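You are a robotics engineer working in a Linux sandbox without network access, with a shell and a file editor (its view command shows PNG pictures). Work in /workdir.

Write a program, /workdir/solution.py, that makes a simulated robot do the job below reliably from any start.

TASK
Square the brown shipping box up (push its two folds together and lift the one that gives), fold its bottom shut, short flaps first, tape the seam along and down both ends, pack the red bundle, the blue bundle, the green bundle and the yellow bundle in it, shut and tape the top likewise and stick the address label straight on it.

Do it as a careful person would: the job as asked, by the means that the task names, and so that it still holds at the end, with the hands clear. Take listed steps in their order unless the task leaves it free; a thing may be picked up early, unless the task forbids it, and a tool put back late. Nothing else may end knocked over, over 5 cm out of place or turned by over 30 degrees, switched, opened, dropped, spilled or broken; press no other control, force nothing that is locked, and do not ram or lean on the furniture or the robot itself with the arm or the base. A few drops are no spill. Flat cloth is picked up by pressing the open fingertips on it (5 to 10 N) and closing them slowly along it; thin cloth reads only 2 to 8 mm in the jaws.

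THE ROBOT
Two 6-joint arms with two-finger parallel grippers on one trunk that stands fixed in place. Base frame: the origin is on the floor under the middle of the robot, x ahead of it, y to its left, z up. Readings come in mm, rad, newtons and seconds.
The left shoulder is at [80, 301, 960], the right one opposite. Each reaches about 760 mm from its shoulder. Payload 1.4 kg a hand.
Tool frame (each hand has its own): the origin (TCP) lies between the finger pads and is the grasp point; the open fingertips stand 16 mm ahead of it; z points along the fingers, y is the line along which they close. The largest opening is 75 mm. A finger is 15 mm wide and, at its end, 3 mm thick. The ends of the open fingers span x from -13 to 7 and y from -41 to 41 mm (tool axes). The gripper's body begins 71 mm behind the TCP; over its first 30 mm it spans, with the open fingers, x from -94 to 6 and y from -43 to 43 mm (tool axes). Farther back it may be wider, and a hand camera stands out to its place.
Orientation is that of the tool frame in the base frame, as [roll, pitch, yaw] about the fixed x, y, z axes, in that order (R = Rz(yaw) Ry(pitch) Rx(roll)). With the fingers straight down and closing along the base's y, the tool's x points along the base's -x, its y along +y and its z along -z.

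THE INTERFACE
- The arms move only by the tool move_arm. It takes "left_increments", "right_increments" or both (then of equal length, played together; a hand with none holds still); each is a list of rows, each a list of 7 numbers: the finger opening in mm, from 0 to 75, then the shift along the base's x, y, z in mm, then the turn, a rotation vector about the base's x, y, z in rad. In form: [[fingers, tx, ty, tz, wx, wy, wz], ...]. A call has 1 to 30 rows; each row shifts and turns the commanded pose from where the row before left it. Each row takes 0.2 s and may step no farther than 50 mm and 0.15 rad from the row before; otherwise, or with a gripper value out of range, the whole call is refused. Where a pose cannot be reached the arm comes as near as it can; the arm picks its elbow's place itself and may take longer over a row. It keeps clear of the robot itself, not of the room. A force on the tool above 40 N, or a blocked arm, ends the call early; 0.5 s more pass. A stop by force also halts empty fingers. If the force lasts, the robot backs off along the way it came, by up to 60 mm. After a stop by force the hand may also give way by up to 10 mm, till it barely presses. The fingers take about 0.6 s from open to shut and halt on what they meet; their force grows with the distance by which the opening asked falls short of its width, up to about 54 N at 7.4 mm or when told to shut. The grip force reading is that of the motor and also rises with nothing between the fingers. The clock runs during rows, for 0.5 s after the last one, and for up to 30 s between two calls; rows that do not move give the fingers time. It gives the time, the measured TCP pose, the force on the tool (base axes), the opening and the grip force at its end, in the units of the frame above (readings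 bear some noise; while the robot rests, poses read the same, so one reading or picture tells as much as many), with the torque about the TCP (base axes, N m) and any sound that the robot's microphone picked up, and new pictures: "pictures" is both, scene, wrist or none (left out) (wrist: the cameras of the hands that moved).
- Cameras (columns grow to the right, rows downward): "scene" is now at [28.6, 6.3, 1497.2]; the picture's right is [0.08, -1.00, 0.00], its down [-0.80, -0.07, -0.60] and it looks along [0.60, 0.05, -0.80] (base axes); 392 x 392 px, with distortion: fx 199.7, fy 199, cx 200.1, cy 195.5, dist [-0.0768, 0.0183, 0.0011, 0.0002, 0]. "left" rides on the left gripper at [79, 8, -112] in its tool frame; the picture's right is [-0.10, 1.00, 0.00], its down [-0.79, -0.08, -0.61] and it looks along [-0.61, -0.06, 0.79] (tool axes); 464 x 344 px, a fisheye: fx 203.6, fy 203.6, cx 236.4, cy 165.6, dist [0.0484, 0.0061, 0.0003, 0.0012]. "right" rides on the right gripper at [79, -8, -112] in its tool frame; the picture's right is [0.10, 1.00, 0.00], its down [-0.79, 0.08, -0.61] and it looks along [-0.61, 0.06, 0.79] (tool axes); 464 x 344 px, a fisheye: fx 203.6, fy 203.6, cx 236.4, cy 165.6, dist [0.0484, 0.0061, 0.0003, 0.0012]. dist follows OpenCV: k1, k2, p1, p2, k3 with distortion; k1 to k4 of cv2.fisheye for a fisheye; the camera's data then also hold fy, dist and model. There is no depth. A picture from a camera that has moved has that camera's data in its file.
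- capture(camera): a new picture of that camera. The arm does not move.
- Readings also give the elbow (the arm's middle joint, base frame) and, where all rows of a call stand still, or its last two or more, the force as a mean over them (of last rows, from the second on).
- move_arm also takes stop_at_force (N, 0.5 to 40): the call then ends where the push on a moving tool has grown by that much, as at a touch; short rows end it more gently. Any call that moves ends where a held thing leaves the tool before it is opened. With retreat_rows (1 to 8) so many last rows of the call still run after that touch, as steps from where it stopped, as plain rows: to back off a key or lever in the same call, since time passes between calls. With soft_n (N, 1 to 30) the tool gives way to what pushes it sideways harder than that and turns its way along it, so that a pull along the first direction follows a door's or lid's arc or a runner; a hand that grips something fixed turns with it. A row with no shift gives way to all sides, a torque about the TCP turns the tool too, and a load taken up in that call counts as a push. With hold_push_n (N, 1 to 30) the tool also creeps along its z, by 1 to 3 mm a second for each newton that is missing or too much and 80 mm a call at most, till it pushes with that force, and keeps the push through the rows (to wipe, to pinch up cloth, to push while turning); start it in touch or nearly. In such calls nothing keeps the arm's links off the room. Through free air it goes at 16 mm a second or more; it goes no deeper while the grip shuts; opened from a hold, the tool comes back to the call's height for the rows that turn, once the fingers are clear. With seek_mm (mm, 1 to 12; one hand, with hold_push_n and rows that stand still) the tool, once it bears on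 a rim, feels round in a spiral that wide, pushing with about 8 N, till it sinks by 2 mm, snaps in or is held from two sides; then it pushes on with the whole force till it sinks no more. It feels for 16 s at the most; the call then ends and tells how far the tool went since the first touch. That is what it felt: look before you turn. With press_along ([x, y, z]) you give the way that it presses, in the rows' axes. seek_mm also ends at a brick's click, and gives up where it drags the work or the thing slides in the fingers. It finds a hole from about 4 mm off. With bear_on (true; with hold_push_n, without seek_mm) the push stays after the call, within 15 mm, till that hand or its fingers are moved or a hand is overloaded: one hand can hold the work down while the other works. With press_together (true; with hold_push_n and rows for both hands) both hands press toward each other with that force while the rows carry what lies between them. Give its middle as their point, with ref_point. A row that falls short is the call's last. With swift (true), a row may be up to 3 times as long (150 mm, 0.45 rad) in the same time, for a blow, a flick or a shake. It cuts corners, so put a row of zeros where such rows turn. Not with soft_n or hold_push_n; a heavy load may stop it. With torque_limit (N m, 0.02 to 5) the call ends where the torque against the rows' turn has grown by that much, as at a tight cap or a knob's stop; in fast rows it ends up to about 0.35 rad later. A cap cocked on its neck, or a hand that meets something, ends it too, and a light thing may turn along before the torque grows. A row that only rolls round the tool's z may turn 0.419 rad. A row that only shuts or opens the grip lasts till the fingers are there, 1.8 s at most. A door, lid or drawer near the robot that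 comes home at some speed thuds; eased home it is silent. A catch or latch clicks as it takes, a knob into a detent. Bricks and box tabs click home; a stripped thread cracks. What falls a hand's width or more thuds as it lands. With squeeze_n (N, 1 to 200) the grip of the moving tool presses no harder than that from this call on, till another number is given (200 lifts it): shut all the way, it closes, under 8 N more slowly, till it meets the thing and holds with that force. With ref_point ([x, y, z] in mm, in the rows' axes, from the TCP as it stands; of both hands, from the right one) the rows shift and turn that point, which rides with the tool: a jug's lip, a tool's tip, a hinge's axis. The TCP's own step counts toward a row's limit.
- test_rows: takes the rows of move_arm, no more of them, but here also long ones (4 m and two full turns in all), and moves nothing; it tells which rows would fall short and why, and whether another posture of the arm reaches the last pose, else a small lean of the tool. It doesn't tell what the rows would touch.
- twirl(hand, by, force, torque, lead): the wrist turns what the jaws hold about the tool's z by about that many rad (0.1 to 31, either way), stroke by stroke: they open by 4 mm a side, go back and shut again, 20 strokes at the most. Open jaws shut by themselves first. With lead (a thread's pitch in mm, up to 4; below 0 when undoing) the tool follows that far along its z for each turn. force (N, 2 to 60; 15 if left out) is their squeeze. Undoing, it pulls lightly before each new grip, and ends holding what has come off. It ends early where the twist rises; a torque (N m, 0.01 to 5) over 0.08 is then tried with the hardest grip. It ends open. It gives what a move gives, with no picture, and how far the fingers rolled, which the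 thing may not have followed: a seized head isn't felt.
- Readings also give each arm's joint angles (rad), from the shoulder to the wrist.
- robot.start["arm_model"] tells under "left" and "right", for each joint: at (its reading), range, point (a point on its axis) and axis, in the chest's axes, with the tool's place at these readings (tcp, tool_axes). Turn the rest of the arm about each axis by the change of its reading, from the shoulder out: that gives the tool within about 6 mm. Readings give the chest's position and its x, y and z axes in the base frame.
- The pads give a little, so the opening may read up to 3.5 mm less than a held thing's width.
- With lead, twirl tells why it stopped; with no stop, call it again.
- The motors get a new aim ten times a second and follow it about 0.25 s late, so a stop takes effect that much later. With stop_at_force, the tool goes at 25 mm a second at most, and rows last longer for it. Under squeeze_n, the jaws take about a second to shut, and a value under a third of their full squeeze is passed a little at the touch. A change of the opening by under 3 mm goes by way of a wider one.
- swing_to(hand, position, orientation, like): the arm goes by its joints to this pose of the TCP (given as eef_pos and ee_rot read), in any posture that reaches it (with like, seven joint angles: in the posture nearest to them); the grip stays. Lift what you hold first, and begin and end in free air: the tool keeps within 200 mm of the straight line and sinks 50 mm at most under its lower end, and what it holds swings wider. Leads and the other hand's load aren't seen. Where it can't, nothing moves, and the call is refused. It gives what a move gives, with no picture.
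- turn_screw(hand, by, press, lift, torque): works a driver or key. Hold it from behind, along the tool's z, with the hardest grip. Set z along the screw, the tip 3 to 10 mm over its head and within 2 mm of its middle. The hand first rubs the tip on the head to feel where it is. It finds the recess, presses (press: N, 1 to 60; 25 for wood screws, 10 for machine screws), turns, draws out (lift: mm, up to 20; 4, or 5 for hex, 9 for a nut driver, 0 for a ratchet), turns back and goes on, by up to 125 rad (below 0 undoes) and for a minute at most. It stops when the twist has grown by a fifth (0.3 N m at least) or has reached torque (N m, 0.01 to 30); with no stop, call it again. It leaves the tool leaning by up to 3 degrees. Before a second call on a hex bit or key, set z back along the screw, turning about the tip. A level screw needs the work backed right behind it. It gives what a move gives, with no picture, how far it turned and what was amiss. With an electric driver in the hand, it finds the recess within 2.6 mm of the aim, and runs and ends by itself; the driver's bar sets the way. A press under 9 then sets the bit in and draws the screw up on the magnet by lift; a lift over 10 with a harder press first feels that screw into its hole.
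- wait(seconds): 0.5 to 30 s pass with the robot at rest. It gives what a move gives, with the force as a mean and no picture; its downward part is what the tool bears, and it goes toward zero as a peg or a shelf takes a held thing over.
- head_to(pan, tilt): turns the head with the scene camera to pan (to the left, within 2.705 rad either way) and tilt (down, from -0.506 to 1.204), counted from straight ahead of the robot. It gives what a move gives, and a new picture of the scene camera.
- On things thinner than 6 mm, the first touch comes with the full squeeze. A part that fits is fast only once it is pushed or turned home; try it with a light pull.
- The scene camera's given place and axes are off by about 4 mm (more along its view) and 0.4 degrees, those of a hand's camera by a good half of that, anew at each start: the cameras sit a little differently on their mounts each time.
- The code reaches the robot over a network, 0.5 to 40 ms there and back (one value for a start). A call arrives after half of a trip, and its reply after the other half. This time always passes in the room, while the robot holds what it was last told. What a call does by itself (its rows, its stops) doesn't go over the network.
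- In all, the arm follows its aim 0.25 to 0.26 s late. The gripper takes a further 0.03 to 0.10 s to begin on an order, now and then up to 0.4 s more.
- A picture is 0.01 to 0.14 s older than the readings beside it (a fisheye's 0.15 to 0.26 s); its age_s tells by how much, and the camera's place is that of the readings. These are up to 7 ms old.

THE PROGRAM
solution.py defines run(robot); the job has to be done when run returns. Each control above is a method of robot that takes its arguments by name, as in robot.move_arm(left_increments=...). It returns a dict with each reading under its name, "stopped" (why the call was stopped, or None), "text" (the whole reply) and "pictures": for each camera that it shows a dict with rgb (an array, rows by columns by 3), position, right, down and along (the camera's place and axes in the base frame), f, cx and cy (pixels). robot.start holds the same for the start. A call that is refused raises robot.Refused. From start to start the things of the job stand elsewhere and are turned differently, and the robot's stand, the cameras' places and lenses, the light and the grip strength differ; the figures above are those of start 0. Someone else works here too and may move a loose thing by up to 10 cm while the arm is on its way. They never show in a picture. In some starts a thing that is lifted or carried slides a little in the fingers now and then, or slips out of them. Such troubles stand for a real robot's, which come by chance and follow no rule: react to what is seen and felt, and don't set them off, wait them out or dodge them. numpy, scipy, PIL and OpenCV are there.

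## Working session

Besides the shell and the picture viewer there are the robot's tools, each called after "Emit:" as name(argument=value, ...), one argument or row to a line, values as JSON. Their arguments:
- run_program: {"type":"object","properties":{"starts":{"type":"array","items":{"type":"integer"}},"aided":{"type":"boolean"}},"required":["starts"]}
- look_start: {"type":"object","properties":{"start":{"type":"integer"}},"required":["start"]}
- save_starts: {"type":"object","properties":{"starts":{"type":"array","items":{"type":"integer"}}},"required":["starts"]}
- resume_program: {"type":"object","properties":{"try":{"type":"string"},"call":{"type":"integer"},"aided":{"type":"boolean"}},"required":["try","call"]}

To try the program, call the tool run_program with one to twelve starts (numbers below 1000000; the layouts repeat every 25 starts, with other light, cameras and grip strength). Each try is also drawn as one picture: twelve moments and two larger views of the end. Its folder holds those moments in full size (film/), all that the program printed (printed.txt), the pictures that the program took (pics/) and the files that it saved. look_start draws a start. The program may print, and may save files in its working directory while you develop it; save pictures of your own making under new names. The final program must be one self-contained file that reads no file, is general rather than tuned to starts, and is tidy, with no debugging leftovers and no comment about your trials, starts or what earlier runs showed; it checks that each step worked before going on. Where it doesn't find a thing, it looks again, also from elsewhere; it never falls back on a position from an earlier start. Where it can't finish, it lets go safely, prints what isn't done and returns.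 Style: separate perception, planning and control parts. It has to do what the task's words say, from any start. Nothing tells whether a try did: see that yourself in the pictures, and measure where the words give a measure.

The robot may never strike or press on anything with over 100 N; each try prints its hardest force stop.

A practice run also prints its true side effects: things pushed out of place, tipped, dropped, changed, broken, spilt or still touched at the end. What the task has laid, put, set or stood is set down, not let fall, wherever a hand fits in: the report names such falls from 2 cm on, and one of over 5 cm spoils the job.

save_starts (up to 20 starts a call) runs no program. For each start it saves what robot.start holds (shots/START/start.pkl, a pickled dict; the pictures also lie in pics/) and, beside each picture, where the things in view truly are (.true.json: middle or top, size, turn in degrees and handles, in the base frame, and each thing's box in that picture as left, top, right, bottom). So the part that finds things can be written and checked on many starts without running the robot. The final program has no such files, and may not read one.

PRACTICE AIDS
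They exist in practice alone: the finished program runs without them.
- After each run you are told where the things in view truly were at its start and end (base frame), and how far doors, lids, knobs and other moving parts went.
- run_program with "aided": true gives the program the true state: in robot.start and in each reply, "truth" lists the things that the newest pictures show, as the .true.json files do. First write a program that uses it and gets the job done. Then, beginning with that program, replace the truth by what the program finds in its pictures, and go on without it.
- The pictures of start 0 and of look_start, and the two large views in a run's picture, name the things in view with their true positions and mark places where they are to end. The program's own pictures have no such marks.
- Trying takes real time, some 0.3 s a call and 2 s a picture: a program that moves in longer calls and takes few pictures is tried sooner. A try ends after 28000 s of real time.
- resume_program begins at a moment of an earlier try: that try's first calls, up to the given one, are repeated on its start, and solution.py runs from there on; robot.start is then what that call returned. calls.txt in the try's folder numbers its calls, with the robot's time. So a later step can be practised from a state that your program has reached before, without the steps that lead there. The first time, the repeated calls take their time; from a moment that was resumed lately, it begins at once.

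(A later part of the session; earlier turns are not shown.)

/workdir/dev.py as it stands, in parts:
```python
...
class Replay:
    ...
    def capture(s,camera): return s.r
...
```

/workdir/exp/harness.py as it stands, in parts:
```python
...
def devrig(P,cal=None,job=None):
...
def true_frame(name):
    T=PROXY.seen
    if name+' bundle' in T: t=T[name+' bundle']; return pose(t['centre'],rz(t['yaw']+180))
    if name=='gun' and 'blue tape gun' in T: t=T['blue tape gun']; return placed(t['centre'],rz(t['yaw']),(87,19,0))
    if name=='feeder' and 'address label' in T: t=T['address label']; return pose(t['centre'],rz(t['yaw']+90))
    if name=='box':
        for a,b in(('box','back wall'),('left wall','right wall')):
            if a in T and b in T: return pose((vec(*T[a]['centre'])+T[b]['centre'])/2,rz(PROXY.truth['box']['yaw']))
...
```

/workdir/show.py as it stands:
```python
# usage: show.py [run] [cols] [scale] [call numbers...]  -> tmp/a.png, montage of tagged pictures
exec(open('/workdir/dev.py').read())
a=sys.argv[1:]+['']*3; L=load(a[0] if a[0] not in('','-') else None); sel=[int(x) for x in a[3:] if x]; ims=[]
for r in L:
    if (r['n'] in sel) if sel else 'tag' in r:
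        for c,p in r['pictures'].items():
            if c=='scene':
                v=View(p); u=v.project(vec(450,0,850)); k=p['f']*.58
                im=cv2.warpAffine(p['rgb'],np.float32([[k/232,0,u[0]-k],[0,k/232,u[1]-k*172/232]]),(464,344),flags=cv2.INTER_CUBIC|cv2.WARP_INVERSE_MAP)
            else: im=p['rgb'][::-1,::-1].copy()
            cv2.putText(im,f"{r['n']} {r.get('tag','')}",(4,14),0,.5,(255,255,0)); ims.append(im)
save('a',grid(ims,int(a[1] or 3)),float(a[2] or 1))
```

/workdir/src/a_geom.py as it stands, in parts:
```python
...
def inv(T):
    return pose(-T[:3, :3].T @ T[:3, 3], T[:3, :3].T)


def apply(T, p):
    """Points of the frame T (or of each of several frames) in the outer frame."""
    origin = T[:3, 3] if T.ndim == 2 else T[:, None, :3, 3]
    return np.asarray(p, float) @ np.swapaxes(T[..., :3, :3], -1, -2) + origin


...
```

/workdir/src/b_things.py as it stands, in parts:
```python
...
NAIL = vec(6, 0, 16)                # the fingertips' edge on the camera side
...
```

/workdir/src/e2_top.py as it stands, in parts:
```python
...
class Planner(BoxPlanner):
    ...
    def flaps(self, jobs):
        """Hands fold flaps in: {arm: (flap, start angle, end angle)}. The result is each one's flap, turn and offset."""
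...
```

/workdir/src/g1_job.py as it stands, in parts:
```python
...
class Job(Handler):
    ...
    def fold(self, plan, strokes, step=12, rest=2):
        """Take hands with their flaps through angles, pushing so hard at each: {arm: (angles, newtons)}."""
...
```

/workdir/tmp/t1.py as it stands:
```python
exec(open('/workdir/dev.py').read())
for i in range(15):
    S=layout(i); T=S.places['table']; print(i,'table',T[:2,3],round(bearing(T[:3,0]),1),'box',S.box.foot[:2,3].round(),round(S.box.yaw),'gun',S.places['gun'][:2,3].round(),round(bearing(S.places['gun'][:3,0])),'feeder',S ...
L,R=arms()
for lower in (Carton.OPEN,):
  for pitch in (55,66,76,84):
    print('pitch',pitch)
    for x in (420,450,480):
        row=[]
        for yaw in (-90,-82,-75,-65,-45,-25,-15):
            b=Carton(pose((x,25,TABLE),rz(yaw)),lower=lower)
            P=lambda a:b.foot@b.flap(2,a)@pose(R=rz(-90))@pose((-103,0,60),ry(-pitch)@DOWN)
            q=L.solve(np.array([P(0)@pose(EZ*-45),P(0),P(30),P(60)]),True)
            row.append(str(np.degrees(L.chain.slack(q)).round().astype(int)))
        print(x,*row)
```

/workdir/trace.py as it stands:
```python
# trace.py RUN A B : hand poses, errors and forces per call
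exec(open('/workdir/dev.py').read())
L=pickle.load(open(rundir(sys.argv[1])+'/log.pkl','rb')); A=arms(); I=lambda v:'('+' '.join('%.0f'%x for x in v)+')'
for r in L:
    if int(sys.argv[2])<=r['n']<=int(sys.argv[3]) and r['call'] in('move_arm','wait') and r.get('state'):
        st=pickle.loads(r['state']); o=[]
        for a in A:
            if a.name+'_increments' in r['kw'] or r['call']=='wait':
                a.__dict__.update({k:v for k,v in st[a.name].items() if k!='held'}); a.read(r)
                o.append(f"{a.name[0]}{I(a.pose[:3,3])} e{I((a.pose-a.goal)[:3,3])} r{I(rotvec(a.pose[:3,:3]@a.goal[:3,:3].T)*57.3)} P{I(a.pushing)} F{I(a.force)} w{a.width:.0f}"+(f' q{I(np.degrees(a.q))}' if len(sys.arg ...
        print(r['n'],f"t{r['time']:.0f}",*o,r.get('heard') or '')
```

```bash
cd /workdir; sed -n '/== 3/,$p' runs/053_start3/out.txt | grep -v "stops so" | cut -c1-150 | head -12; python3 trace.py 053_start3 84 96; for s in 0 2 4 6 8; do n=$(grep "== 4" runs/053_start$s/out.txt | sed 's/.*\[\([0-9]*\)\].*/\1/'); echo start $s; sed -n '/== 3/,/== 4/p' runs/053_start$s/out.txt | grep err | tail -1; python3 trace.py 053_start$s $((n-5)) $((n-4)); done
```

```text
== 3 standing the box bottom up [81] t=139
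[84] see1 box [459  96] 1 moved2  tilt0
[86] see1 box [458  96] 1 moved2 err[-1 -4 -1] lw89 tilt0
Trying again: the box didn't turn with the hands.
[100] see1 box [471   8] 6 moved4  tilt0
Trying again: there is no room or reach to turn the box.
[103] see1 box [471   9] 6 moved2  tilt0
Traceback (most recent call last):
  File "solution.py", line 2333, in run
    try: main(P)
         ~~~~^^^
  File "solution.py", line 2387, in main
85 t150 l(418 264 825) e(1 -1 -2) r(1 0 0) P(0 0 0) F(0 2 1) w20 r(425 -75 828) e(2 -0 -0) r(0 0 -0) P(0 0 0) F(-2 -0 3) w20 
87 t152 l(418 265 827) e(2 -0 -1) r(0 -0 0) P(0 0 0) F(1 0 1) w20 r(425 -74 830) e(3 1 2) r(0 -0 -0) P(0 0 0) F(1 0 2) w20 
88 t153 l(415 264 827) e(-1 -1 -1) r(-0 0 -0) P(0 0 0) F(1 -0 1) w20 r(424 -74 830) e(2 1 2) r(0 -0 -0) P(0 0 0) F(0 -1 2) w20 
89 t154 r(421 -75 826) e(-1 0 -2) r(0 0 -0) P(0 0 0) F(1 0 2) w20 
90 t155 l(414 236 828) e(-2 1 1) r(-0 0 -1) P(0 0 0) F(-1 2 2) w20 r(418 -45 827) e(-3 -0 -1) r(-0 -0 0) P(0 0 0) F(-2 -1 2) w20 
91 t157 l(414 233 829) e(-2 -2 1) r(-0 0 -1) P(0 -7 0) F(0 6 2) w20 r(417 -42 828) e(-4 3 0) r(0 -0 1) P(-0 7 0) F(-1 -7 3) w20 
92 t162 l(410 156 919) e(-2 -7 3) r(-1 -0 -1) P(1 -7 0) F(-1 4 1) w20 r(456 -105 921) e(-4 9 3) r(1 0 1) P(-1 7 -0) F(-0 -2 1) w20 
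93 t163 l(411 162 917) e(-1 -1 2) r(-1 0 -0) P(0 0 0) F(-0 -0 1) w20 r(460 -115 915) e(0 -2 -3) r(-0 0 -0) P(0 0 0) F(-1 -0 1) w20 
94 t165 l(410 193 921) e(3 1 5) r(-1 -0 0) P(0 0 0) F(-4 -2 -0) w20 r(468 -143 918) e(2 -0 1) r(0 -0 -0) P(0 0 0) F(-6 1 -0) w20 
96 t166 l(408 193 921) e(1 0 5) r(-1 -0 -0) P(0 0 0) F(-2 -2 1) w34 r(467 -144 919) e(2 -1 1) r(0 -1 0) P(0 0 0) F(-5 1 0) w34 
start 0
[106] see1 box [469  63] 4 moved0 err[-1  2  1] lw89 tilt0
110 t176 l(419 197 829) e(-2 -3 1) r(-0 0 -0) P(1 -7 0) F(0 6 2) w20 r(442 -77 829) e(-0 3 1) r(0 -0 0) P(-1 7 0) F(-1 -6 2) w20 
111 t181 l(411 162 916) e(-0 -1 0) r(1 0 -0) P(1 -7 0) F(-1 6 1) w20 r(459 -109 915) e(-1 5 -1) r(0 0 0) P(-1 7 -0) F(-0 -4 0) w20 
start 2
[147] see1 box [449  79] 1 moved1 err[ 4  0 -1] lw89 tilt0
150 t227 l(408 218 828) e(-1 -1 2) r(-0 -0 -0) P(0 -7 0) F(-0 8 1) w20 r(415 -62 828) e(1 1 0) r(0 -0 -0) P(-0 7 0) F(-1 -8 2) w20 
151 t232 l(408 161 915) e(0 -3 2) r(-0 0 -0) P(1 -7 0) F(-1 6 1) w20 r(457 -114 913) e(1 -0 -3) r(-0 -0 -0) P(-1 7 -0) F(0 -5 -0) w20 
start 4
[107] see1 box [462  95] 4 moved0 err[-7  3  0] lw89 tilt0
111 t179 l(415 230 827) e(-0 -2 -0) r(-0 0 -0) P(0 -7 0) F(-1 6 3) w20 r(430 -46 826) e(-3 2 -1) r(0 0 0) P(-0 7 0) F(-1 -6 2) w20 
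112 t184 l(435 160 917) e(-2 -3 1) r(-0 0 -0) P(1 -7 0) F(-2 6 1) w20 r(488 -110 916) e(2 4 0) r(0 -1 -0) P(-1 7 -0) F(0 -4 1) w20 
start 6
[130] see1 box [461  68] 3 moved0 err[-7 -1  0] lw89 tilt0
135 t220 l(413 203 830) e(-3 -4 2) r(-1 0 -1) P(0 -7 0) F(0 6 2) w20 r(428 -72 829) e(-1 2 1) r(0 -0 0) P(-0 7 0) F(-0 -6 2) w20 
136 t226 l(387 161 914) e(-1 -2 -2) r(0 0 -1) P(1 -7 0) F(-2 5 1) w20 r(436 -110 915) e(-1 4 -0) r(1 0 -0) P(-1 7 -0) F(0 -4 0) w20 
start 8
[121] see1 box [457  55] 7 moved1 err[ 5 -5  0] lw89 tilt0
125 t198 l(401 188 828) e(-1 -2 0) r(-0 0 -0) P(1 -7 0) F(0 7 2) w20 r(436 -85 829) e(-2 4 2) r(0 -0 1) P(-1 7 0) F(1 -6 2) w20 
126 t204 l(410 161 913) e(1 -2 -3) r(1 0 -0) P(1 -7 0) F(-2 6 0) w20 r(454 -111 914) e(-2 3 -1) r(1 0 -0) P(-1 7 -0) F(-0 -5 0) w20 
```

View /workdir/runs/053_start3/film.png

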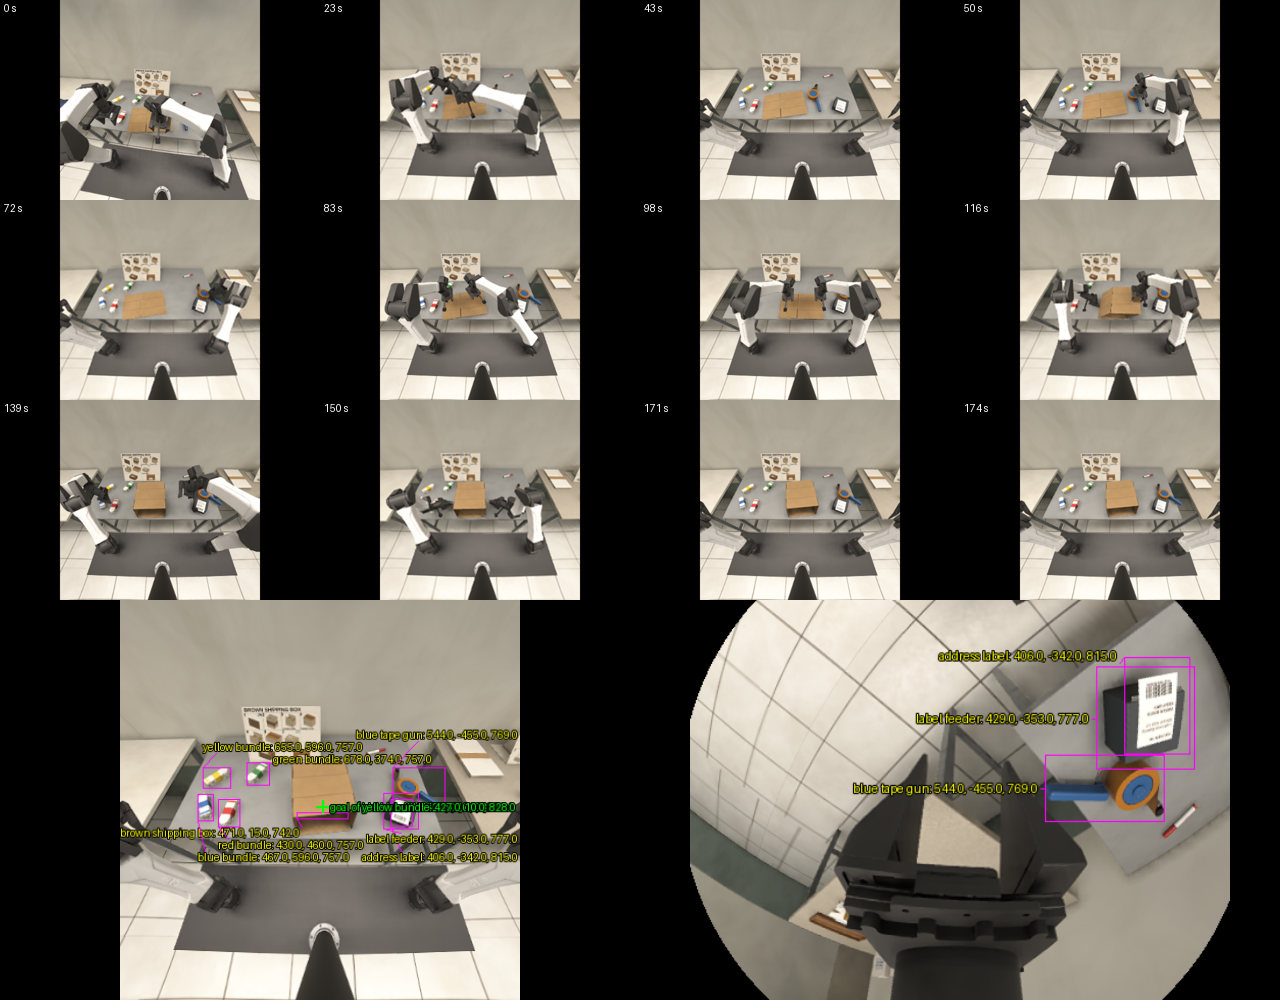

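```bash
cd /workdir; sed -n '/== 4/,$p' runs/053_start6/out.txt | grep -v "stops so" | cut -c1-150 | head -16; python3 trace.py 053_start6 164 180; echo; sed -n '/== 4/,/== 5/p' runs/053_start2/out.txt | grep -v "stops so" | cut -c1-150 | tail -7;  python3 trace.py 053_start2 184 193
```

```text
== 4 folding the bottom shut [140] t=229
[141] see1 box [410  27] -78 moved1 err[-7  2  0] lw84 tilt90
[142] see1 box [411  27] -79 moved1 err[-6  2 -1] lw84 tilt90
[144] see1 box [410  27] -79 moved0 err[-6  2 -1] lw84 tilt90
[151] see1 box [417  28] -79 moved7 err[-7  0  1] lb94 lw88 rb105 tilt90
[153] see1 box [417  26] -80 moved2 err[-7 -2  0] lb94 lw88 rb105 tilt90
[163] see1 box [431  30] -24 moved6 err[-9 -1  1] kb38 lb90 lw88 rb90 tilt90
[164] see1 box [431  32] -25 moved2 err[-8  1  0] kb38 lb90 lw88 rb90 tilt90
[166] see1 box [432  28] -24 moved4 err[-8 -3  1] kb38 lb90 lw88 rb90 tilt90
[172] see1 box [432  21] -23 moved7 err[-5 -2  2] kb90 lb90 lw88 rb90 tilt90
[175] see1 box [454 103] -24 moved85 err[-8 -5  0] kb90 lb92 lw88 rb90 tilt90
Trying again: the right long flap jams.
[179] see1 box [469 115] -23 moved19 lw88 tilt90
[180] see1 box [468 115] -23 moved1 lw88 tilt90
[182] see1 box [466 118] -23 moved4 err[-9  0  2] kb52 kt4 lb91 lw88 rb90 tilt90
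[192] see1 box [438  28] -24 moved4 err[-10  -1   2] kb51 kt3 lb90 lw88 rb90 tilt90
165 t279 l(460 121 992) e(-1 2 -6) r(1 1 0) P(0 0 0) F(5 1 1) w0 r(368 -96 987) e(0 -0 1) r(-0 0 -0) P(0 0 0) F(4 0 1) w0 
167 t280 l(472 115 998) e(7 0 -1) r(0 -1 1) P(0 0 0) F(-4 0 -2) w0 r(370 -101 988) e(1 -0 1) r(0 0 -0) P(0 0 0) F(0 1 0) w0 
168 t281 l(461 115 999) e(-4 1 1) r(-0 0 -1) P(0 0 0) F(-6 -0 -3) w0 
169 t282 l(462 115 1000) e(-3 0 1) r(-0 0 -1) P(0 0 0) F(-3 1 -0) w0 
170 t283 l(448 86 986) e(-4 2 -0) r(-0 1 -0) P(0 0 0) F(5 0 1) w0 r(382 -69 992) e(-1 0 1) r(-0 0 0) P(0 0 0) F(-3 -2 -2) w0 
171 t286 l(436 59 937) e(-5 4 -8) r(1 2 0) P(-0 -0 -8) F(3 0 8) w0 
173 t288 l(435 60 933) e(-7 5 -12) r(2 2 0) P(0 0 -18) F(1 0 17) w0 
174 t291 r(392 -26 900) e(-27 -21 -45) r(-7 8 -1) P(0 0 -8) F(-2 -2 -1) w0 
176 t294 l(471 121 1005) e(2 1 0) r(0 -1 -0) P(0 0 0) F(-7 0 -2) w0 r(388 -71 999) e(-3 -2 -6) r(-1 1 -0) P(0 0 0) F(1 1 -2) w0 
177 t296 l(470 121 1005) e(0 1 0) r(0 -0 -0) P(0 0 0) F(-6 -0 -2) w14 r(387 -71 1000) e(-3 -1 -5) r(-0 1 -0) P(0 0 0) F(1 1 -0) w14 
178 t302 l(202 561 998) e(2 1 -2) r(-0 0 -0) P(0 0 0) F(2 3 2) w14 r(199 -561 1001) e(-1 -1 1) r(-0 -0 -0) P(0 0 0) F(-2 3 -1) w14 

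[178] see1 box [433  28] -24 moved4 err[4 2 0] kb38 lb89 lw88 rb90 tilt90
[179] see1 box [431  29] -24 moved2 err[2 2 0] kb38 lb89 lw88 rb90 tilt90
[181] see1 box [432  26] -24 moved3 err[3 0 0] kb38 lb89 lw88 rb90 tilt90
[187] see1 box [433  17] -24 moved9 err[ 5 -1  0] kb90 fb3 lb90 lw88 rb90 tilt90
[190] see1 box [443  38] -23 moved23 err[ 5 -3  1] kb90 kt16 fb75 ft-2 lb90 lw88 rb90 tilt91
[194] t=303.8 4: kbf=53 ktf=6 kw=92 box[395.0, -46.0, 876.0] yaw-24.0 tilt90 fbf=46 ftf=1 lbf=90 lw=88 rbf=90 rw=88
== 5 taping the bottom [194] t=304
184 t287 l(461 114 998) e(-0 -0 -1) r(0 -0 0) P(0 0 0) F(5 0 1) w0 
185 t288 l(447 82 989) e(-2 -2 2) r(-1 -0 -1) P(0 0 0) F(4 1 1) w0 r(381 -72 991) e(-3 -1 -0) r(0 -0 0) P(0 0 0) F(-3 -2 -0) w0 
186 t291 l(438 54 941) e(-2 0 -4) r(0 1 0) P(-0 -0 -8) F(-0 1 8) w0 
188 t293 l(441 54 938) e(1 0 -7) r(0 0 0) P(0 0 -18) F(-1 1 17) w0 
189 t296 r(419 -2 951) e(0 7 6) r(2 -1 1) P(0 0 -8) F(-2 -1 7) w0 
191 t298 l(445 56 936) e(5 2 -9) r(1 -1 1) P(0 0 -18) F(0 0 16) w0 
192 t301 l(445 55 937) e(6 1 -9) r(1 -1 1) P(0 0 -18) F(-1 -0 16) w0 r(418 -4 947) e(-0 5 1) r(1 -0 1) P(0 0 -8) F(-1 -0 6) w0 
193 t304 l(464 108 985) e(1 -1 1) r(0 0 1) P(0 0 0) F(-4 0 -1) w0 r(406 -30 981) e(-2 -1 -3) r(-1 1 -0) P(0 0 0) F(3 2 0) w0 
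```

```bash
cd /workdir; sed -i "s/if a.name+'_increments' in r\['kw'\] or r\['call'\]=='wait':/if a.name+'_increments' in r['kw'] or r['call']=='wait' or os.environ.get('BOTH'):/" trace.py; BOTH=1 python3 trace.py 053_start6 171 174; BOTH=1 python3 trace.py 053_start2 186 189;  sed -n '/== 4/,$p' runs/053_start4/out.txt | grep -v "stops so" | cut -c1-150 | sed -n 7,26p; python3 show.py 053_start6 3 1 166 172 175
```

```text
171 t286 l(436 59 937) e(-5 4 -8) r(1 2 0) P(-0 -0 -8) F(3 0 8) w0 r(383 -70 992) e(0 -1 1) r(-0 0 -0) P(0 0 0) F(-3 -2 -1) w0 
173 t288 l(435 60 933) e(-7 5 -12) r(2 2 0) P(0 0 -18) F(1 0 17) w0 r(383 -70 992) e(-0 -0 1) r(-0 0 -0) P(0 0 0) F(-2 -3 -2) w0 
174 t291 l(424 83 895) e(-17 28 -51) r(11 6 1) P(0 0 -18) F(0 -1 8) w0 r(392 -26 900) e(-27 -21 -45) r(-7 8 -1) P(0 0 -8) F(-2 -2 -1) w0 
186 t291 l(438 54 941) e(-2 0 -4) r(0 1 0) P(-0 -0 -8) F(-0 1 8) w0 r(383 -74 991) e(-1 -3 -0) r(-0 -0 -1) P(0 0 0) F(-3 -3 -1) w0 
188 t293 l(441 54 938) e(1 0 -7) r(0 0 0) P(0 0 -18) F(-1 1 17) w0 r(383 -73 990) e(-1 -2 -1) r(-0 -0 -1) P(0 0 0) F(-3 -3 -2) w0 
189 t296 l(445 56 936) e(5 2 -9) r(1 -1 1) P(0 0 -18) F(-1 0 16) w0 r(419 -2 951) e(0 7 6) r(2 -1 1) P(0 0 -8) F(-2 -1 7) w0 
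[138] see1 box [482  29] -24 moved4 err[-5  2  1] kb38 lb89 lw88 rb90 tilt90
[139] see1 box [482  30] -24 moved1 err[-5  3  1] kb38 lb89 lw88 rb90 tilt90
[141] see1 box [485  27] -24 moved4 err[-2  0  1] kb38 lb89 lw88 rb90 tilt90
[147] see1 box [486  18] -24 moved8 err[-2  0  0] kb90 fb3 lb90 lw88 rb90 tilt90
[150] see1 box [503  88] -24 moved72 err[-4 -3  0] kb90 ft-2 lb93 lw88 rb91 tilt90
Trying again: the right long flap jams.
[155] see1 box [518 111] -25 moved26  tilt90
[156] see1 box [519 110] -25 moved2  tilt90
[158] see1 box [518 111] -25 moved2 err[-3  1  2] kb52 kt4 lb90 lw88 rb90 tilt90
[168] see1 box [488  30] -24 moved6 err[-4  1  2] kb52 kt3 lb90 lw88 rb90 tilt90
[170] see1 box [488  30] -24 moved0 err[-4  1  2] kb52 kt3 lb90 lw88 rb90 tilt90
[176] see1 box [488  30] -24 moved0 err[-2  1  2] kb90 kt3 lb90 lw88 rb90 tilt90
[179] see1 box [506  88] -28 moved60 err[-3 -2  0] kb90 fb6 ft-2 lb92 lw88 rb94 tilt90
Trying again: the right long flap jams.
[184] see1 box [524 109] -27 moved28  tilt90
[185] see1 box [523 109] -28 moved1  tilt90
[187] see1 box [522 110] -28 moved1 err[-4  0  1] kb53 kt4 lb90 lw88 rb90 tilt90
[197] see1 box [486  29] -25 moved4 err[-6  2  1] kb51 kt3 lb90 lw88 rb90 tilt90
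[199] see1 box [489  26] -24 moved4 err[-3  0  2] kb51 kt3 lb90 lw88 rb90 tilt90
[205] see1 box [490  22] -24 moved4 err[-1  0  2] kb90 kt3 lb90 lw88 rb90 tilt90
```

View /workdir/tmp/a.png

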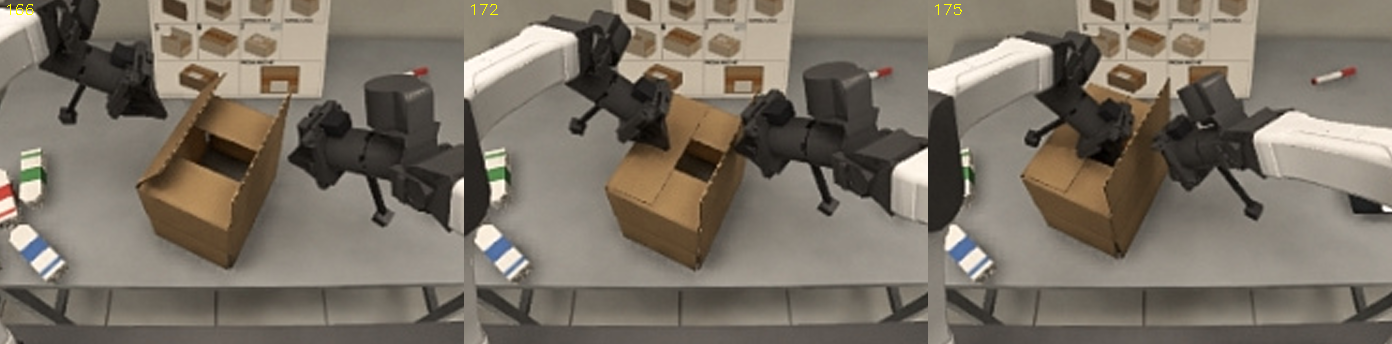

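```bash
cd /workdir
cat exp/t1.py | head -30; cat mk.py; cat > exp/t2.py <<'EOF'
def main(P):
    job=Job(P); devrig(P,job=job); rig=job.rig; L,R=job.arms
    rests=job.scene.box.upper; jobs={L:(2,rests[2]-8,90),R:(3,-8,90)}
    plan=job.plan.flaps(jobs)
    def show(t):
        P.capture(camera='scene'); P.log[-1]['tag']=str(t); F=job.scene.box.foot
        b=true_frame('box')
        print(t,*[f'{a.name[0]} {apply(inv(F)@a.pose,NAIL).round()} F{(F[:3,:3].T@a.force).round()}' for a in job.arms],
          ' '.join(''.join(w[0] for w in k.replace('back','k').split()[:2])+'%.1f'%t['now'] for k,t in sorted(P.seen.items()) if 'now' in t and k not in('back wall','right wall') and abs(t['now'])>.3),
          None if b is None else apply(inv(F),b[:3,3]).round(),P.seen.get('box',{}).get('tilt'))
    show('start')
    for a in (3,6,9,12,15,18,21,24,27):
        job.fold(plan,{R:([a],0)}); show(a)
    job.fold(plan,{R:([10,-8],0)}); show('back')
EOF
python3 mk.py exp/t2.py 053_start6 173
```

```text
def main(P):
    job=Job(P); devrig(P,job=job); rig=job.rig; arm=job.right; box=job.scene.box
    def roll(y,*stops,step=7):
        rig.heard, arm.push_point = "", apply(inv(arm.grasp), ROLLER)
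        rig.move({arm: [(box.foot @ shifted(rolling(box, *stop),EY*y) @ arm.grasp, -ahead * box.foot[:3, 0] - down * EZ) for *stop, ahead, down in stops]}, step, rest=2)
        return rig.heard
    def true(tag):
        P.capture(camera='scene'); P.log[-1]['tag']=tag; T=P.truth
        c=(vec(*T['box']['centre'])+T['back wall']['centre'])/2; B=pose(c,rz(T['box']['yaw'])); g=T['blue tape gun']
        print(f'[{P.n}]',tag,'centre',apply(inv(B),g['centre']).round(),'handle',apply(inv(B),g['handles'][0]).round(),'foot',g['foot_top_z'][0],'yaw',g['yaw'],g['tilt'],'model',apply(inv(box.foot@box.lid)@arm.pose@inv(arm.grasp),ROLLER).round(),angles())
    def test(y,f,tilt=85,h=-57):
        s=roll(y,(-146,h,tilt,0,0),(-136,h,tilt,0,0),(-136,h,tilt,f,0)); true(f'y{y} f{f} t{tilt} <{s}>')
        if 'rip' not in s: s=roll(y,(-136,h,tilt,0,0),(-146,h,tilt,0,0)); s and print('   late',s)
        return 'rip' in s
    def part(y,tilt=85):
        s=roll(y,(-136,-57,tilt,0,0),(-150,-57,tilt,0,0),(-150,-100,tilt,0,0)); print('  part',s)
        if 'snap' not in s: print('  part2',roll(y-130,(-160,-57,tilt,0,0),step=20))
        roll(y,(-160,-57,tilt,0,0),step=20)
    roll(0,(-165, 10, 85, 0, 0), (-160, -57, 85, 0, 0), step=20); rig.settle(arm)
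    for y in (8,4,0,-4,-8,-12):
        if test(y,5.5): part(y); break
    for y in (-36,-32,-28,-24,-20,-16):
        if test(y,5.5): part(y); break
    for f in (1,2,3,4,5.5):
        if test(-12,f): part(-12); break
    roll(-12,(-160,-57,95,0,0))
    for f in (1,2,3,4,5.5):
        if test(-12,f,95): part(-12,95); break
    roll(-12,(-160,-4,85,0,0),(-140,30,70,0,0),(-90,32,55,0,0),(-90,12,55,0,0),(-90,12,55,0,2),step=12)
    for f in (4,6,9):
# usage: mk.py exp/file.py [try call]   -> builds solution.py (dev build)
import sys,glob,pickle,base64
src=''.join(open(f).read() for f in sorted(glob.glob('/workdir/src/*.py')))
st,n0='',0
if len(sys.argv)>2:
    d=sorted(glob.glob(f'/workdir/runs/{sys.argv[2]}*'))[0]; n0=int(sys.argv[3])
    st=base64.b64encode([r for r in pickle.load(open(d+'/log.pkl','rb')) if r['n']==n0][0]['state']).decode()
s=src+open('/workdir/exp/model.py').read()+f'FIRST={int((sys.argv+[0]*3)[4])}\nLAST={int((sys.argv+[99]*5)[5])}\nN0={n0}\nSTATE={st!r}\n'+open('/workdir/exp/harness.py').read()+open(sys.argv[1]).read()
compile(s,'solution.py','exec'); open('/workdir/solution.py','w').write(s)
```

Emit:
resume_program(
  try="053_start6",
  call=173,
  aided=true,
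)

```text
start 6: the program ran to its end; ended at 300 s after 21 calls; force stops 0; side effects: ct back bottom is still touched; picture: runs/054_start6/film.png
truly, at the start (base frame, mm): red bundle middle [571.0, 227.0, 757.0], turned -179.0 degrees; brown shipping box inside top [415.0, 60.0, 828.0], turned -90.0 degrees; blue bundle middle [379.0, 372.0, 757.0], turned 169.0 degrees; green bundle middle [566.0, 431.0, 757.0], turned 16.0 degrees; yellow bundle middle [589.0, 305.0, 757.0], turned 177.0 degrees; address label middle [435.0, -470.0, 815.0], turned -90.0 degrees; brown shipping box back bottom flap middle [366.0, -110.0, 752.0], turned to 0.0 degrees (shut 90.0, open 0.0); brown shipping box front bottom flap middle [366.0, 60.0, 742.0], turned to 0.0 degrees (shut 90.0, open 0.0); brown shipping box left bottom flap middle [370.0, 95.0, 749.0], turned to 0.0 degrees (shut 90.0, open 0.0); brown shipping box back wall middle [460.0, -110.0, 752.0], turned to 178.0 degrees (shut 90.0, open 0.0); brown shipping box left wall middle [460.0, 95.0, 749.0], turned to 2.0 degrees (shut 90.0, open 0.0); brown shipping box back top flap middle [554.0, -110.0, 752.0], turned to 0.0 degrees (shut 90.0, open 0.0); brown shipping box front top flap middle [554.0, 60.0, 742.0], turned to 0.0 degrees (shut 90.0, open 0.0); brown shipping box left top flap middle [550.0, 95.0, 749.0], turned to 0.0 degrees (shut 90.0, open 0.0); blue tape gun middle [473.0, -326.0, 769.0], turned 2.0 degrees
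truly, at the end (base frame, mm): brown shipping box middle [402.0, -45.0, 876.0], turned -25.0 degrees; red bundle middle [445.0, 489.0, 757.0], turned -152.0 degrees; brown shipping box inside top [439.0, 34.0, 921.0], turned -25.0 degrees; blue bundle middle [321.0, 382.0, 757.0], turned -130.0 degrees; green bundle middle [493.0, 436.0, 757.0], turned 15.0 degrees; yellow bundle middle [328.0, 513.0, 757.0], turned -140.0 degrees; address label middle [435.0, -470.0, 815.0], turned -90.0 degrees; brown shipping box back bottom flap middle [463.0, 71.0, 926.0], turned to 90.3 degrees (shut 90.0, open 0.0); brown shipping box front bottom flap middle [403.0, -44.0, 970.0], turned to 1.4 degrees (shut 90.0, open 0.0); brown shipping box left bottom flap middle [369.0, 64.0, 923.0], turned to 90.3 degrees (shut 90.0, open 0.0); brown shipping box back wall middle [481.0, 110.0, 876.0], turned to 92.2 degrees (shut 90.0, open 0.0); brown shipping box right bottom flap middle [514.0, 1.0, 923.0], turned to 90.3 degrees (shut 90.0, open 0.0); brown shipping box left wall middle [331.0, 83.0, 876.0], turned to 87.8 degrees (shut 90.0, open 0.0); brown shipping box back top flap middle [478.0, 105.0, 782.0], turned to 7.7 degrees (shut 90.0, open 0.0); brown shipping box left top flap middle [331.0, 83.0, 786.0], turned to 0.6 degrees (shut 90.0, open 0.0); brown shipping box front top flap middle [402.0, -47.0, 783.0], turned to -2.0 degrees (shut 90.0, open 0.0)
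truly, parts that move: brown shipping box back bottom flap turns from 90 (shut) to 0 (open) degrees: 0 at the start, -1.5 to 90.3 on the way, 90.3 at the end; brown shipping box front bottom flap turns from 90 (shut) to 0 (open) degrees: 0 at the start, -3.2 to 6.4 on the way, 1.4 at the end; brown shipping box left bottom flap turns from 90 (shut) to 0 (open) degrees: 0 at the start, 0 to 152.9 on the way, 90.3 at the end; brown shipping box back wall turns from 90 (shut) to 0 (open) degrees: 178 at the start, 45 to 178 on the way, 92.2 at the end; brown shipping box left wall turns from 90 (shut) to 0 (open) degrees: 2 at the start, 2 to 135 on the way, 87.8 at the end; brown shipping box back top flap turns from 90 (shut) to 0 (open) degrees: 0 at the start, 0 to 10 on the way, 7.7 at the end; brown shipping box front top flap turns from 90 (shut) to 0 (open) degrees: 0 at the start, -4.3 to 1.2 on the way, -2 at the end; brown shipping box left top flap turns from 90 (shut) to 0 (open) degrees: 0 at the start, 0 to 0.6 on the way, 0.6 at the end
```

```bash
cd /workdir; cat runs/054*/out.txt | sed 's/  */ /g' | cut -c1-200
```

```text
start l [-12. 29. 178.] F[ 1. 1. 17.] r [ -7. -93. 238.] F[-1. -4. -2.] kb90.3 kt0.8 fb1.0 ft1.2 lb90.3 lt0.6 lw87.7 rb90.3 [ 4. 3. 136.] 90
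3 l [-12. 29. 178.] F[ 2. 1. 17.] r [ -3. -94. 239.] F[-3. -2. -2.] kb90.3 kt0.8 fb1.0 ft1.2 lb90.3 lt0.6 lw87.7 rb90.3 [ 4. 3. 136.] 90
6 l [-12. 29. 178.] F[ 2. 1. 17.] r [ -4. -92. 238.] F[-3. -4. -1.] kb90.3 kt0.9 fb1.6 ft1.0 lb90.3 lt0.6 lw87.7 rb90.3 [ 4. 3. 136.] 90
9 l [-11. 29. 178.] F[ 2. 1. 18.] r [ -4. -90. 238.] F[-2. -4. -1.] kb90.3 kt1.5 fb2.3 ft0.4 lb90.3 lt0.6 lw87.7 rb90.3 [ 3. 4. 136.] 90
12 l [-11. 29. 178.] F[ 2. 1. 17.] r [ -3. -88. 238.] F[-3. -5. -1.] kb90.3 kt2.4 fb3.3 ft-0.5 lb90.3 lt0.6 lw87.7 rb90.3 [ 4. 6. 136.] 90
15 l [-11. 29. 178.] F[ 2. 1. 17.] r [ -3. -84. 237.] F[-3. -5. -1.] kb90.3 kt3.9 fb4.4 ft-2.0 lb90.3 lt0.6 lw87.7 rb90.3 [ 4. 8. 136.] 90
18 l [-12. 29. 177.] F[ 2. 1. 17.] r [ -3. -82. 237.] F[-3. -6. 0.] kb90.3 kt4.8 fb5.0 ft-2.9 lb90.3 lt0.6 lw87.7 rb90.3 [ 4. 10. 136.] 90
21 l [-12. 29. 177.] F[ 1. 1. 17.] r [ -3. -78. 236.] F[-3. -6. -0.] kb90.3 kt6.9 fb5.8 ft-3.9 lb90.3 lt0.6 lw87.7 rb90.3 [ 4. 13. 136.] 90
24 l [-12. 29. 177.] F[ 1. 1. 16.] r [ -3. -76. 237.] F[-2. -6. -0.] kb90.3 kt7.7 fb5.9 ft-4.0 lb90.3 lt0.6 lw87.8 rb90.3 [ 4. 14. 136.] 90
27 l [-12. 30. 177.] F[ 1. 1. 16.] r [ -3. -72. 236.] F[-3. -6. 0.] kb90.3 kt10.0 fb6.4 ft-4.3 lb90.3 lt0.6 lw87.8 rb90.3 [ 4. 18. 136.] 90
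back l [-12. 30. 178.] F[ 1. -0. 16.] r [ -3. -107. 237.] F[2. 3. 1.] kb90.3 kt7.7 fb1.4 ft-2.0 lb90.3 lt0.6 lw87.8 rb90.3 [ 4. 14. 136.] 90
END call 194 real 24 cpu 1
```

```bash
cd /workdir
sed -n '/== 7/,$p' runs/053_start2/out.txt | grep -v "stops so" | cut -c1-120 | head -14; sed -n '/== 7/,$p' runs/053_start8/out.txt | grep -v "stops so" | cut -c1-120 | head -24; cat src/c1_match.py; cat fit.py
```

```text
== 7 packing the red bundle [298] t=506
[300] see1 box [428  18] -3 moved2  tilt90
[301] see1 box [428  18] -4 moved0  tilt90
[303] see1 box NOT FOUND kb90 kt5 fb90 lb90 tilt90
[305] see2 box [433  23] -2 moved6 err[ 9 -2 -1] kb90 kt5 fb90 lb90 lw88 rb90 tilt90
[315] see1 red NOT FOUND 
[324] see2 red [580 414] -169 moved24 err[23  6 -2] 
[327] see2 red [555 411] -168 moved25 err[-2  3 -1] 
[330] see2 red [584 415] -168 moved29 err[27  7 -1] 
[333] see2 red [556 412] -168 moved28 err[-1  4 -1] 
Trying again: the red bundle doesn't stay where it was seen.
[336] see1 box [423  88] -24 moved3  tilt90
[337] see1 red [556 409] -168 moved3 err[-1  1 -1] 
[340] see2 red [584 415] -170 moved28 err[27  7 -3] 
== 7 packing the red bundle [369] t=703
[371] see1 box [427  19] -4 moved1  tilt90
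[372] see1 box [427  20] -5 moved1  tilt90
[374] see1 box NOT FOUND kb90 kt5 fb90 rb90 tilt90
[376] see2 box [430  21] -4 moved3 err[ 6 -6  0] kb90 kt5 fb90 rb90 tilt90
[385] see1 red NOT FOUND 
[395] see2 red NOT FOUND 
[404] see2 red NOT FOUND 
[413] see2 red NOT FOUND 
[422] see2 red NOT FOUND 
Trying again: the red bundle doesn't stay where it was seen.
[430] see1 box [425  85] -24 moved5  tilt90
[435] see2 red NOT FOUND 
[444] see2 red NOT FOUND 
[453] see2 red NOT FOUND 
[462] see2 red NOT FOUND 
Trying again: the red bundle doesn't stay where it was seen.
[470] see1 box [425  85] -24 moved1  tilt90
[475] see2 red NOT FOUND 
[484] see2 red NOT FOUND 
[493] see2 red NOT FOUND 
[502] see2 red NOT FOUND 
Traceback (most recent call last):
  File "solution.py", line 2333, in run
# ============================================================================
# Perception: finding things by their coloured outlines
# ============================================================================
def climb(merit, start, steps, rounds=5):
    """Pattern search for the values with the highest merit."""
    best = np.array(start, float)
    top = merit(best)
    moves = np.diag(np.array(steps, float))
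    moves = [*moves, *(a + s * b for i, a in enumerate(moves) for b in moves[:i] for s in (1, -1))]
    for scale in 0.5 ** np.arange(rounds):
        for _ in range(12):
            before = top
            for move, sign in product(moves, (1, -1)):
                trial = best + sign * scale * move
                value = merit(trial)
                if value > top:
                    best, top = trial, value
            if top == before:
                break
    return best


class Overlay:
    """Lays coloured parts over a patch and tells how well they fit."""

    def __init__(self, patch, parts):
        self.patch = patch
        self.colours = sorted({p.colour for p in parts if p.colour})
        self.evidence = [patch.evidence(c) for c in self.colours]

    def masks(self, parts, place):
        canvas = np.zeros_like(self.patch.clear)
        for part in parts:
            if part.colour:
                self.patch.paint(canvas, apply(place, part.corners()), 1 + self.colours.index(part.colour))
        return [canvas == 1 + k for k in range(len(self.colours))]

    def merit(self, parts, place):
        return sum(e[m].sum() for e, m in zip(self.evidence, self.masks(parts, place)))

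    def tally(self, parts, place):
        """Pixel counts: of the thing, of it in view, of the right colour there, and of that colour just around it."""
        masks = self.masks(parts, place)
        whole = np.any(masks, axis=0)
        size = 2 * int(0.07 * math.sqrt(whole.sum())) + 3
        around = (cv2.dilate(whole.astype(np.uint8), np.ones((size, size))) > 0) & ~whole
        return (whole.sum(), self.patch.clear[whole].sum(), sum((e[m] > 0).sum() for e, m in zip(self.evidence, masks)),
                sum((e[around] > 0).sum() for e, c in zip(self.evidence, self.colours) if c != "dark"))


class Sighting:
    """A thing fitted into views, starting from a guess. Shape gives its parts for any further unknowns."""

    def __init__(self, views, shape, guess, hidden_by=(), unknowns=(), steps=()):
        parts = shape(*unknowns)
        corners = np.vstack([p.corners() for p in parts if p.colour])
        middle, radius = (corners.max(0) + corners.min(0)) / 2, np.linalg.norm(np.ptp(corners, axis=0)) / 2
        centre, half = apply(guess, middle), 1.25 * radius + 40
        overlays = [Overlay(Patch(v, pose(centre, aim(v.pose[:3, 3] - centre, EX + 0.01 * EY)), (half, half), half / 110,
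                                  hidden_by), parts) for v in views]
        start, steps = vec(0, 0, 0, *unknowns), vec(8, 8, deg(8 / radius), *steps)

        def guessed(v):
            return shape(*v[3:]), guess @ pose(middle + (v[0], v[1], 0), rz(v[2])) @ pose(-middle)

        def merit(v):
            thing = guessed(v)
            return sum(o.merit(*thing) for o in overlays) - 3 * np.abs((v - start) / steps).sum()

        best = climb(merit, start, steps)
        parts, self.place = guessed(best)
        self.unknowns = best[3:]
        whole, clear, inside, spilt = np.array([o.tally(parts, self.place) for o in overlays], float).T
        self.shown = (clear / np.maximum(whole, 1)).max()
        self.worth = ramp(self.shown, 0.05, 0.35) * inside.sum() / max((clear + spilt).sum(), 1)     # 1 is perfect


def likely_places(view, parts, guess, half_size, turns, hidden_by=(), count=4):
    """The places, within half_size of a guess, at which the parts best cover their colours."""
    frame = pose(guess[:3, 3])
    overlay = Overlay(Patch(view, frame, half_size, 4.0, hidden_by), parts)
    found = []
    for turn in turns:
        place = nudged(guess, 0, 0, turn)
        masks = overlay.masks(parts, place)
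        x, y, w, h = cv2.boundingRect(np.any(masks, axis=0).astype(np.uint8))
        merit = sum(cv2.matchTemplate(e, m[y:y + h, x:x + w].astype(np.float32), cv2.TM_CCORR) / max(m.sum(), 1)
                    for e, m in zip(overlay.evidence, masks))
        _, top, _, (u, v) = cv2.minMaxLoc(merit)
        found.append((top, nudged(place, 4.0 * (u - x), 4.0 * (v - y), 0)))
    places = []
    for _, place in sorted(found, key=lambda f: -f[0]):
        if all(np.greater(gap(place, better), (70, 0.4)).any() for better in places):
            places.append(place)
    return places[:count]


def along(segments, count):
    """Points spread over segments, and the segments' directions there."""
    segments = np.asarray(segments, float)
    s = np.linspace(0.04, 0.96, count)[:, None]
    points = segments[:, :1] * (1 - s) + segments[:, 1:] * s
    return points.reshape(-1, 3), np.repeat([unit(b - a) for a, b in segments], count, axis=0)


def edge_pixels(view, points, directions, camera=None):
    """Where edge points show, and the picture's direction toward the edge's left (seen from above or the front)."""
    pixels = view.project(points, camera)
    tangent = view.project(points + directions, camera) - pixels
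    return pixels, tangent[..., ::-1] * (1, -1) / (np.linalg.norm(tangent, axis=-1, keepdims=True) + 1e-9)


def contrast(view, points, directions, blur):
    """By what share the picture is brighter on the left of each edge point than on its right."""
    shade = cv2.GaussianBlur(np.log(view.balanced.mean(-1) + 20), (0, 0), blur)
    pixels, left = edge_pixels(view, points, directions)
    a, b = pixels + 1.3 * blur * left, pixels - 1.3 * blur * left
    return (lookup(shade, a) - lookup(shade, b)) * lookup(view.clear, a) * lookup(view.clear, b)


LEAFLET_EDGES = along([LEAFLET.corners()[list(ends)] for ends in ((2, 0), (0, 1), (1, 3), (3, 2))], 16)


def find_leaflet(view):
    """The foot of the instruction card that leans behind the box."""
    points, directions = LEAFLET_EDGES
    feet = lattice(np.arange(540, 920, 5), np.arange(-300, 350, 5), [TABLE])
    turns = range(-20, 21, 2)
    merit = np.array([np.clip(contrast(view, points @ rz(t).T + feet[:, None], directions @ rz(t).T, 1.0), -0.15, 0.15)
                      .mean(1) for t in turns])
    turn, foot = np.unravel_index(merit.argmax(), merit.shape)
    return pose(feet[foot], rz(turns[turn]))


def find_table(view):
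    """The middle of the table's front edge: the farthest long line across, and between its two side edges."""
    def strength(segments, places):
        points, directions = along(segments, 50)
        rows = np.array([apply(T, points) for T in places]), np.array([directions @ T[:3, :3].T for T in places])
        return np.minimum(np.abs(contrast(view, *rows, 0.7)), 0.1).mean(1) / 0.1

    places = [pose((x, 0, TABLE), rz(turn)) for x in range(160, 420, 3) for turn in np.arange(-14, 14.1, 0.5)]
    front = strength([((0, -520, 0), (0, 520, 0))], places)
    farthest = max(T[0, 3] for T, s in zip(places, front) if s > 0.75 * front.max())
    edge = max(zip(places, front), key=lambda f: f[1] * (f[0][0, 3] > farthest - 7))[0]
    places = [edge @ pose(EY * y) for y in range(-220, 221, 4)]
    return places[strength([((20, y, 0), (700, y, 0)) for y in (-650, 650)], places).argmax()]


# fit.py RUN CALL NVIEWS [name] : redo a find at the views ending with CALL, draw it to tmp/a.png
exec(open('/workdir/dev.py').read())
from fake import rich
ims=[]
for arg in sys.argv[1:]:
    run,n,k,name=(arg.split(':')+['box'])[:4]; n,k=int(n),int(k)
    L=load(run); g=replay(L); D={r['n']:r for r in L}; st=rich(pickle.loads(D[n-1]['state']))
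    for h,a in g.arms.items(): a.__dict__.update(st[h])
    g.head_mount=st['head']; S=g.scene; S.__dict__.update(st['scene'])
    V=[viewof(g,D[m],next(iter(D[m]['pictures']))) for m in range(n-k+1,n+1)]
    b=S.frame(name); ok=Eyes(S).find(name,V); T=truths([D[m] for m in range(n-k+1,n+1)])
    s=Sighting(V,lambda:S.parts(name),S.frame(name),S.blocks(name,'table'))
    print(arg,ok,b[:2,3],round(bearing(b[:3,0])),'->',S.frame(name)[:2,3],round(bearing(S.frame(name)[:3,0])),f'worth {s.worth:.2f} shown {s.shown:.2f}','true yaw',T.get('box',{}).get('yaw'))
    for v in V:
        im=(v.rgb*(.55+.45*v.clear[...,None])).astype(np.uint8); f=2 if v.camera=='scene' else .75; im=cv2.resize(im,None,fx=f,fy=f)
        for p in S.only(name): cv2.polylines(im,[cv2.convexHull(((v.project(p.corners())+.5)*f).astype(np.int32))],True,(0,255,0))
        if v.camera=='scene': u,w=np.clip((v.project(S.frame(name)[:3,3]+(0,0,60))*f).astype(int),170,610); im=im[w-130:w+130,u-170:u+170]
        ims.append(im)
save('a',grid(ims,3))
```

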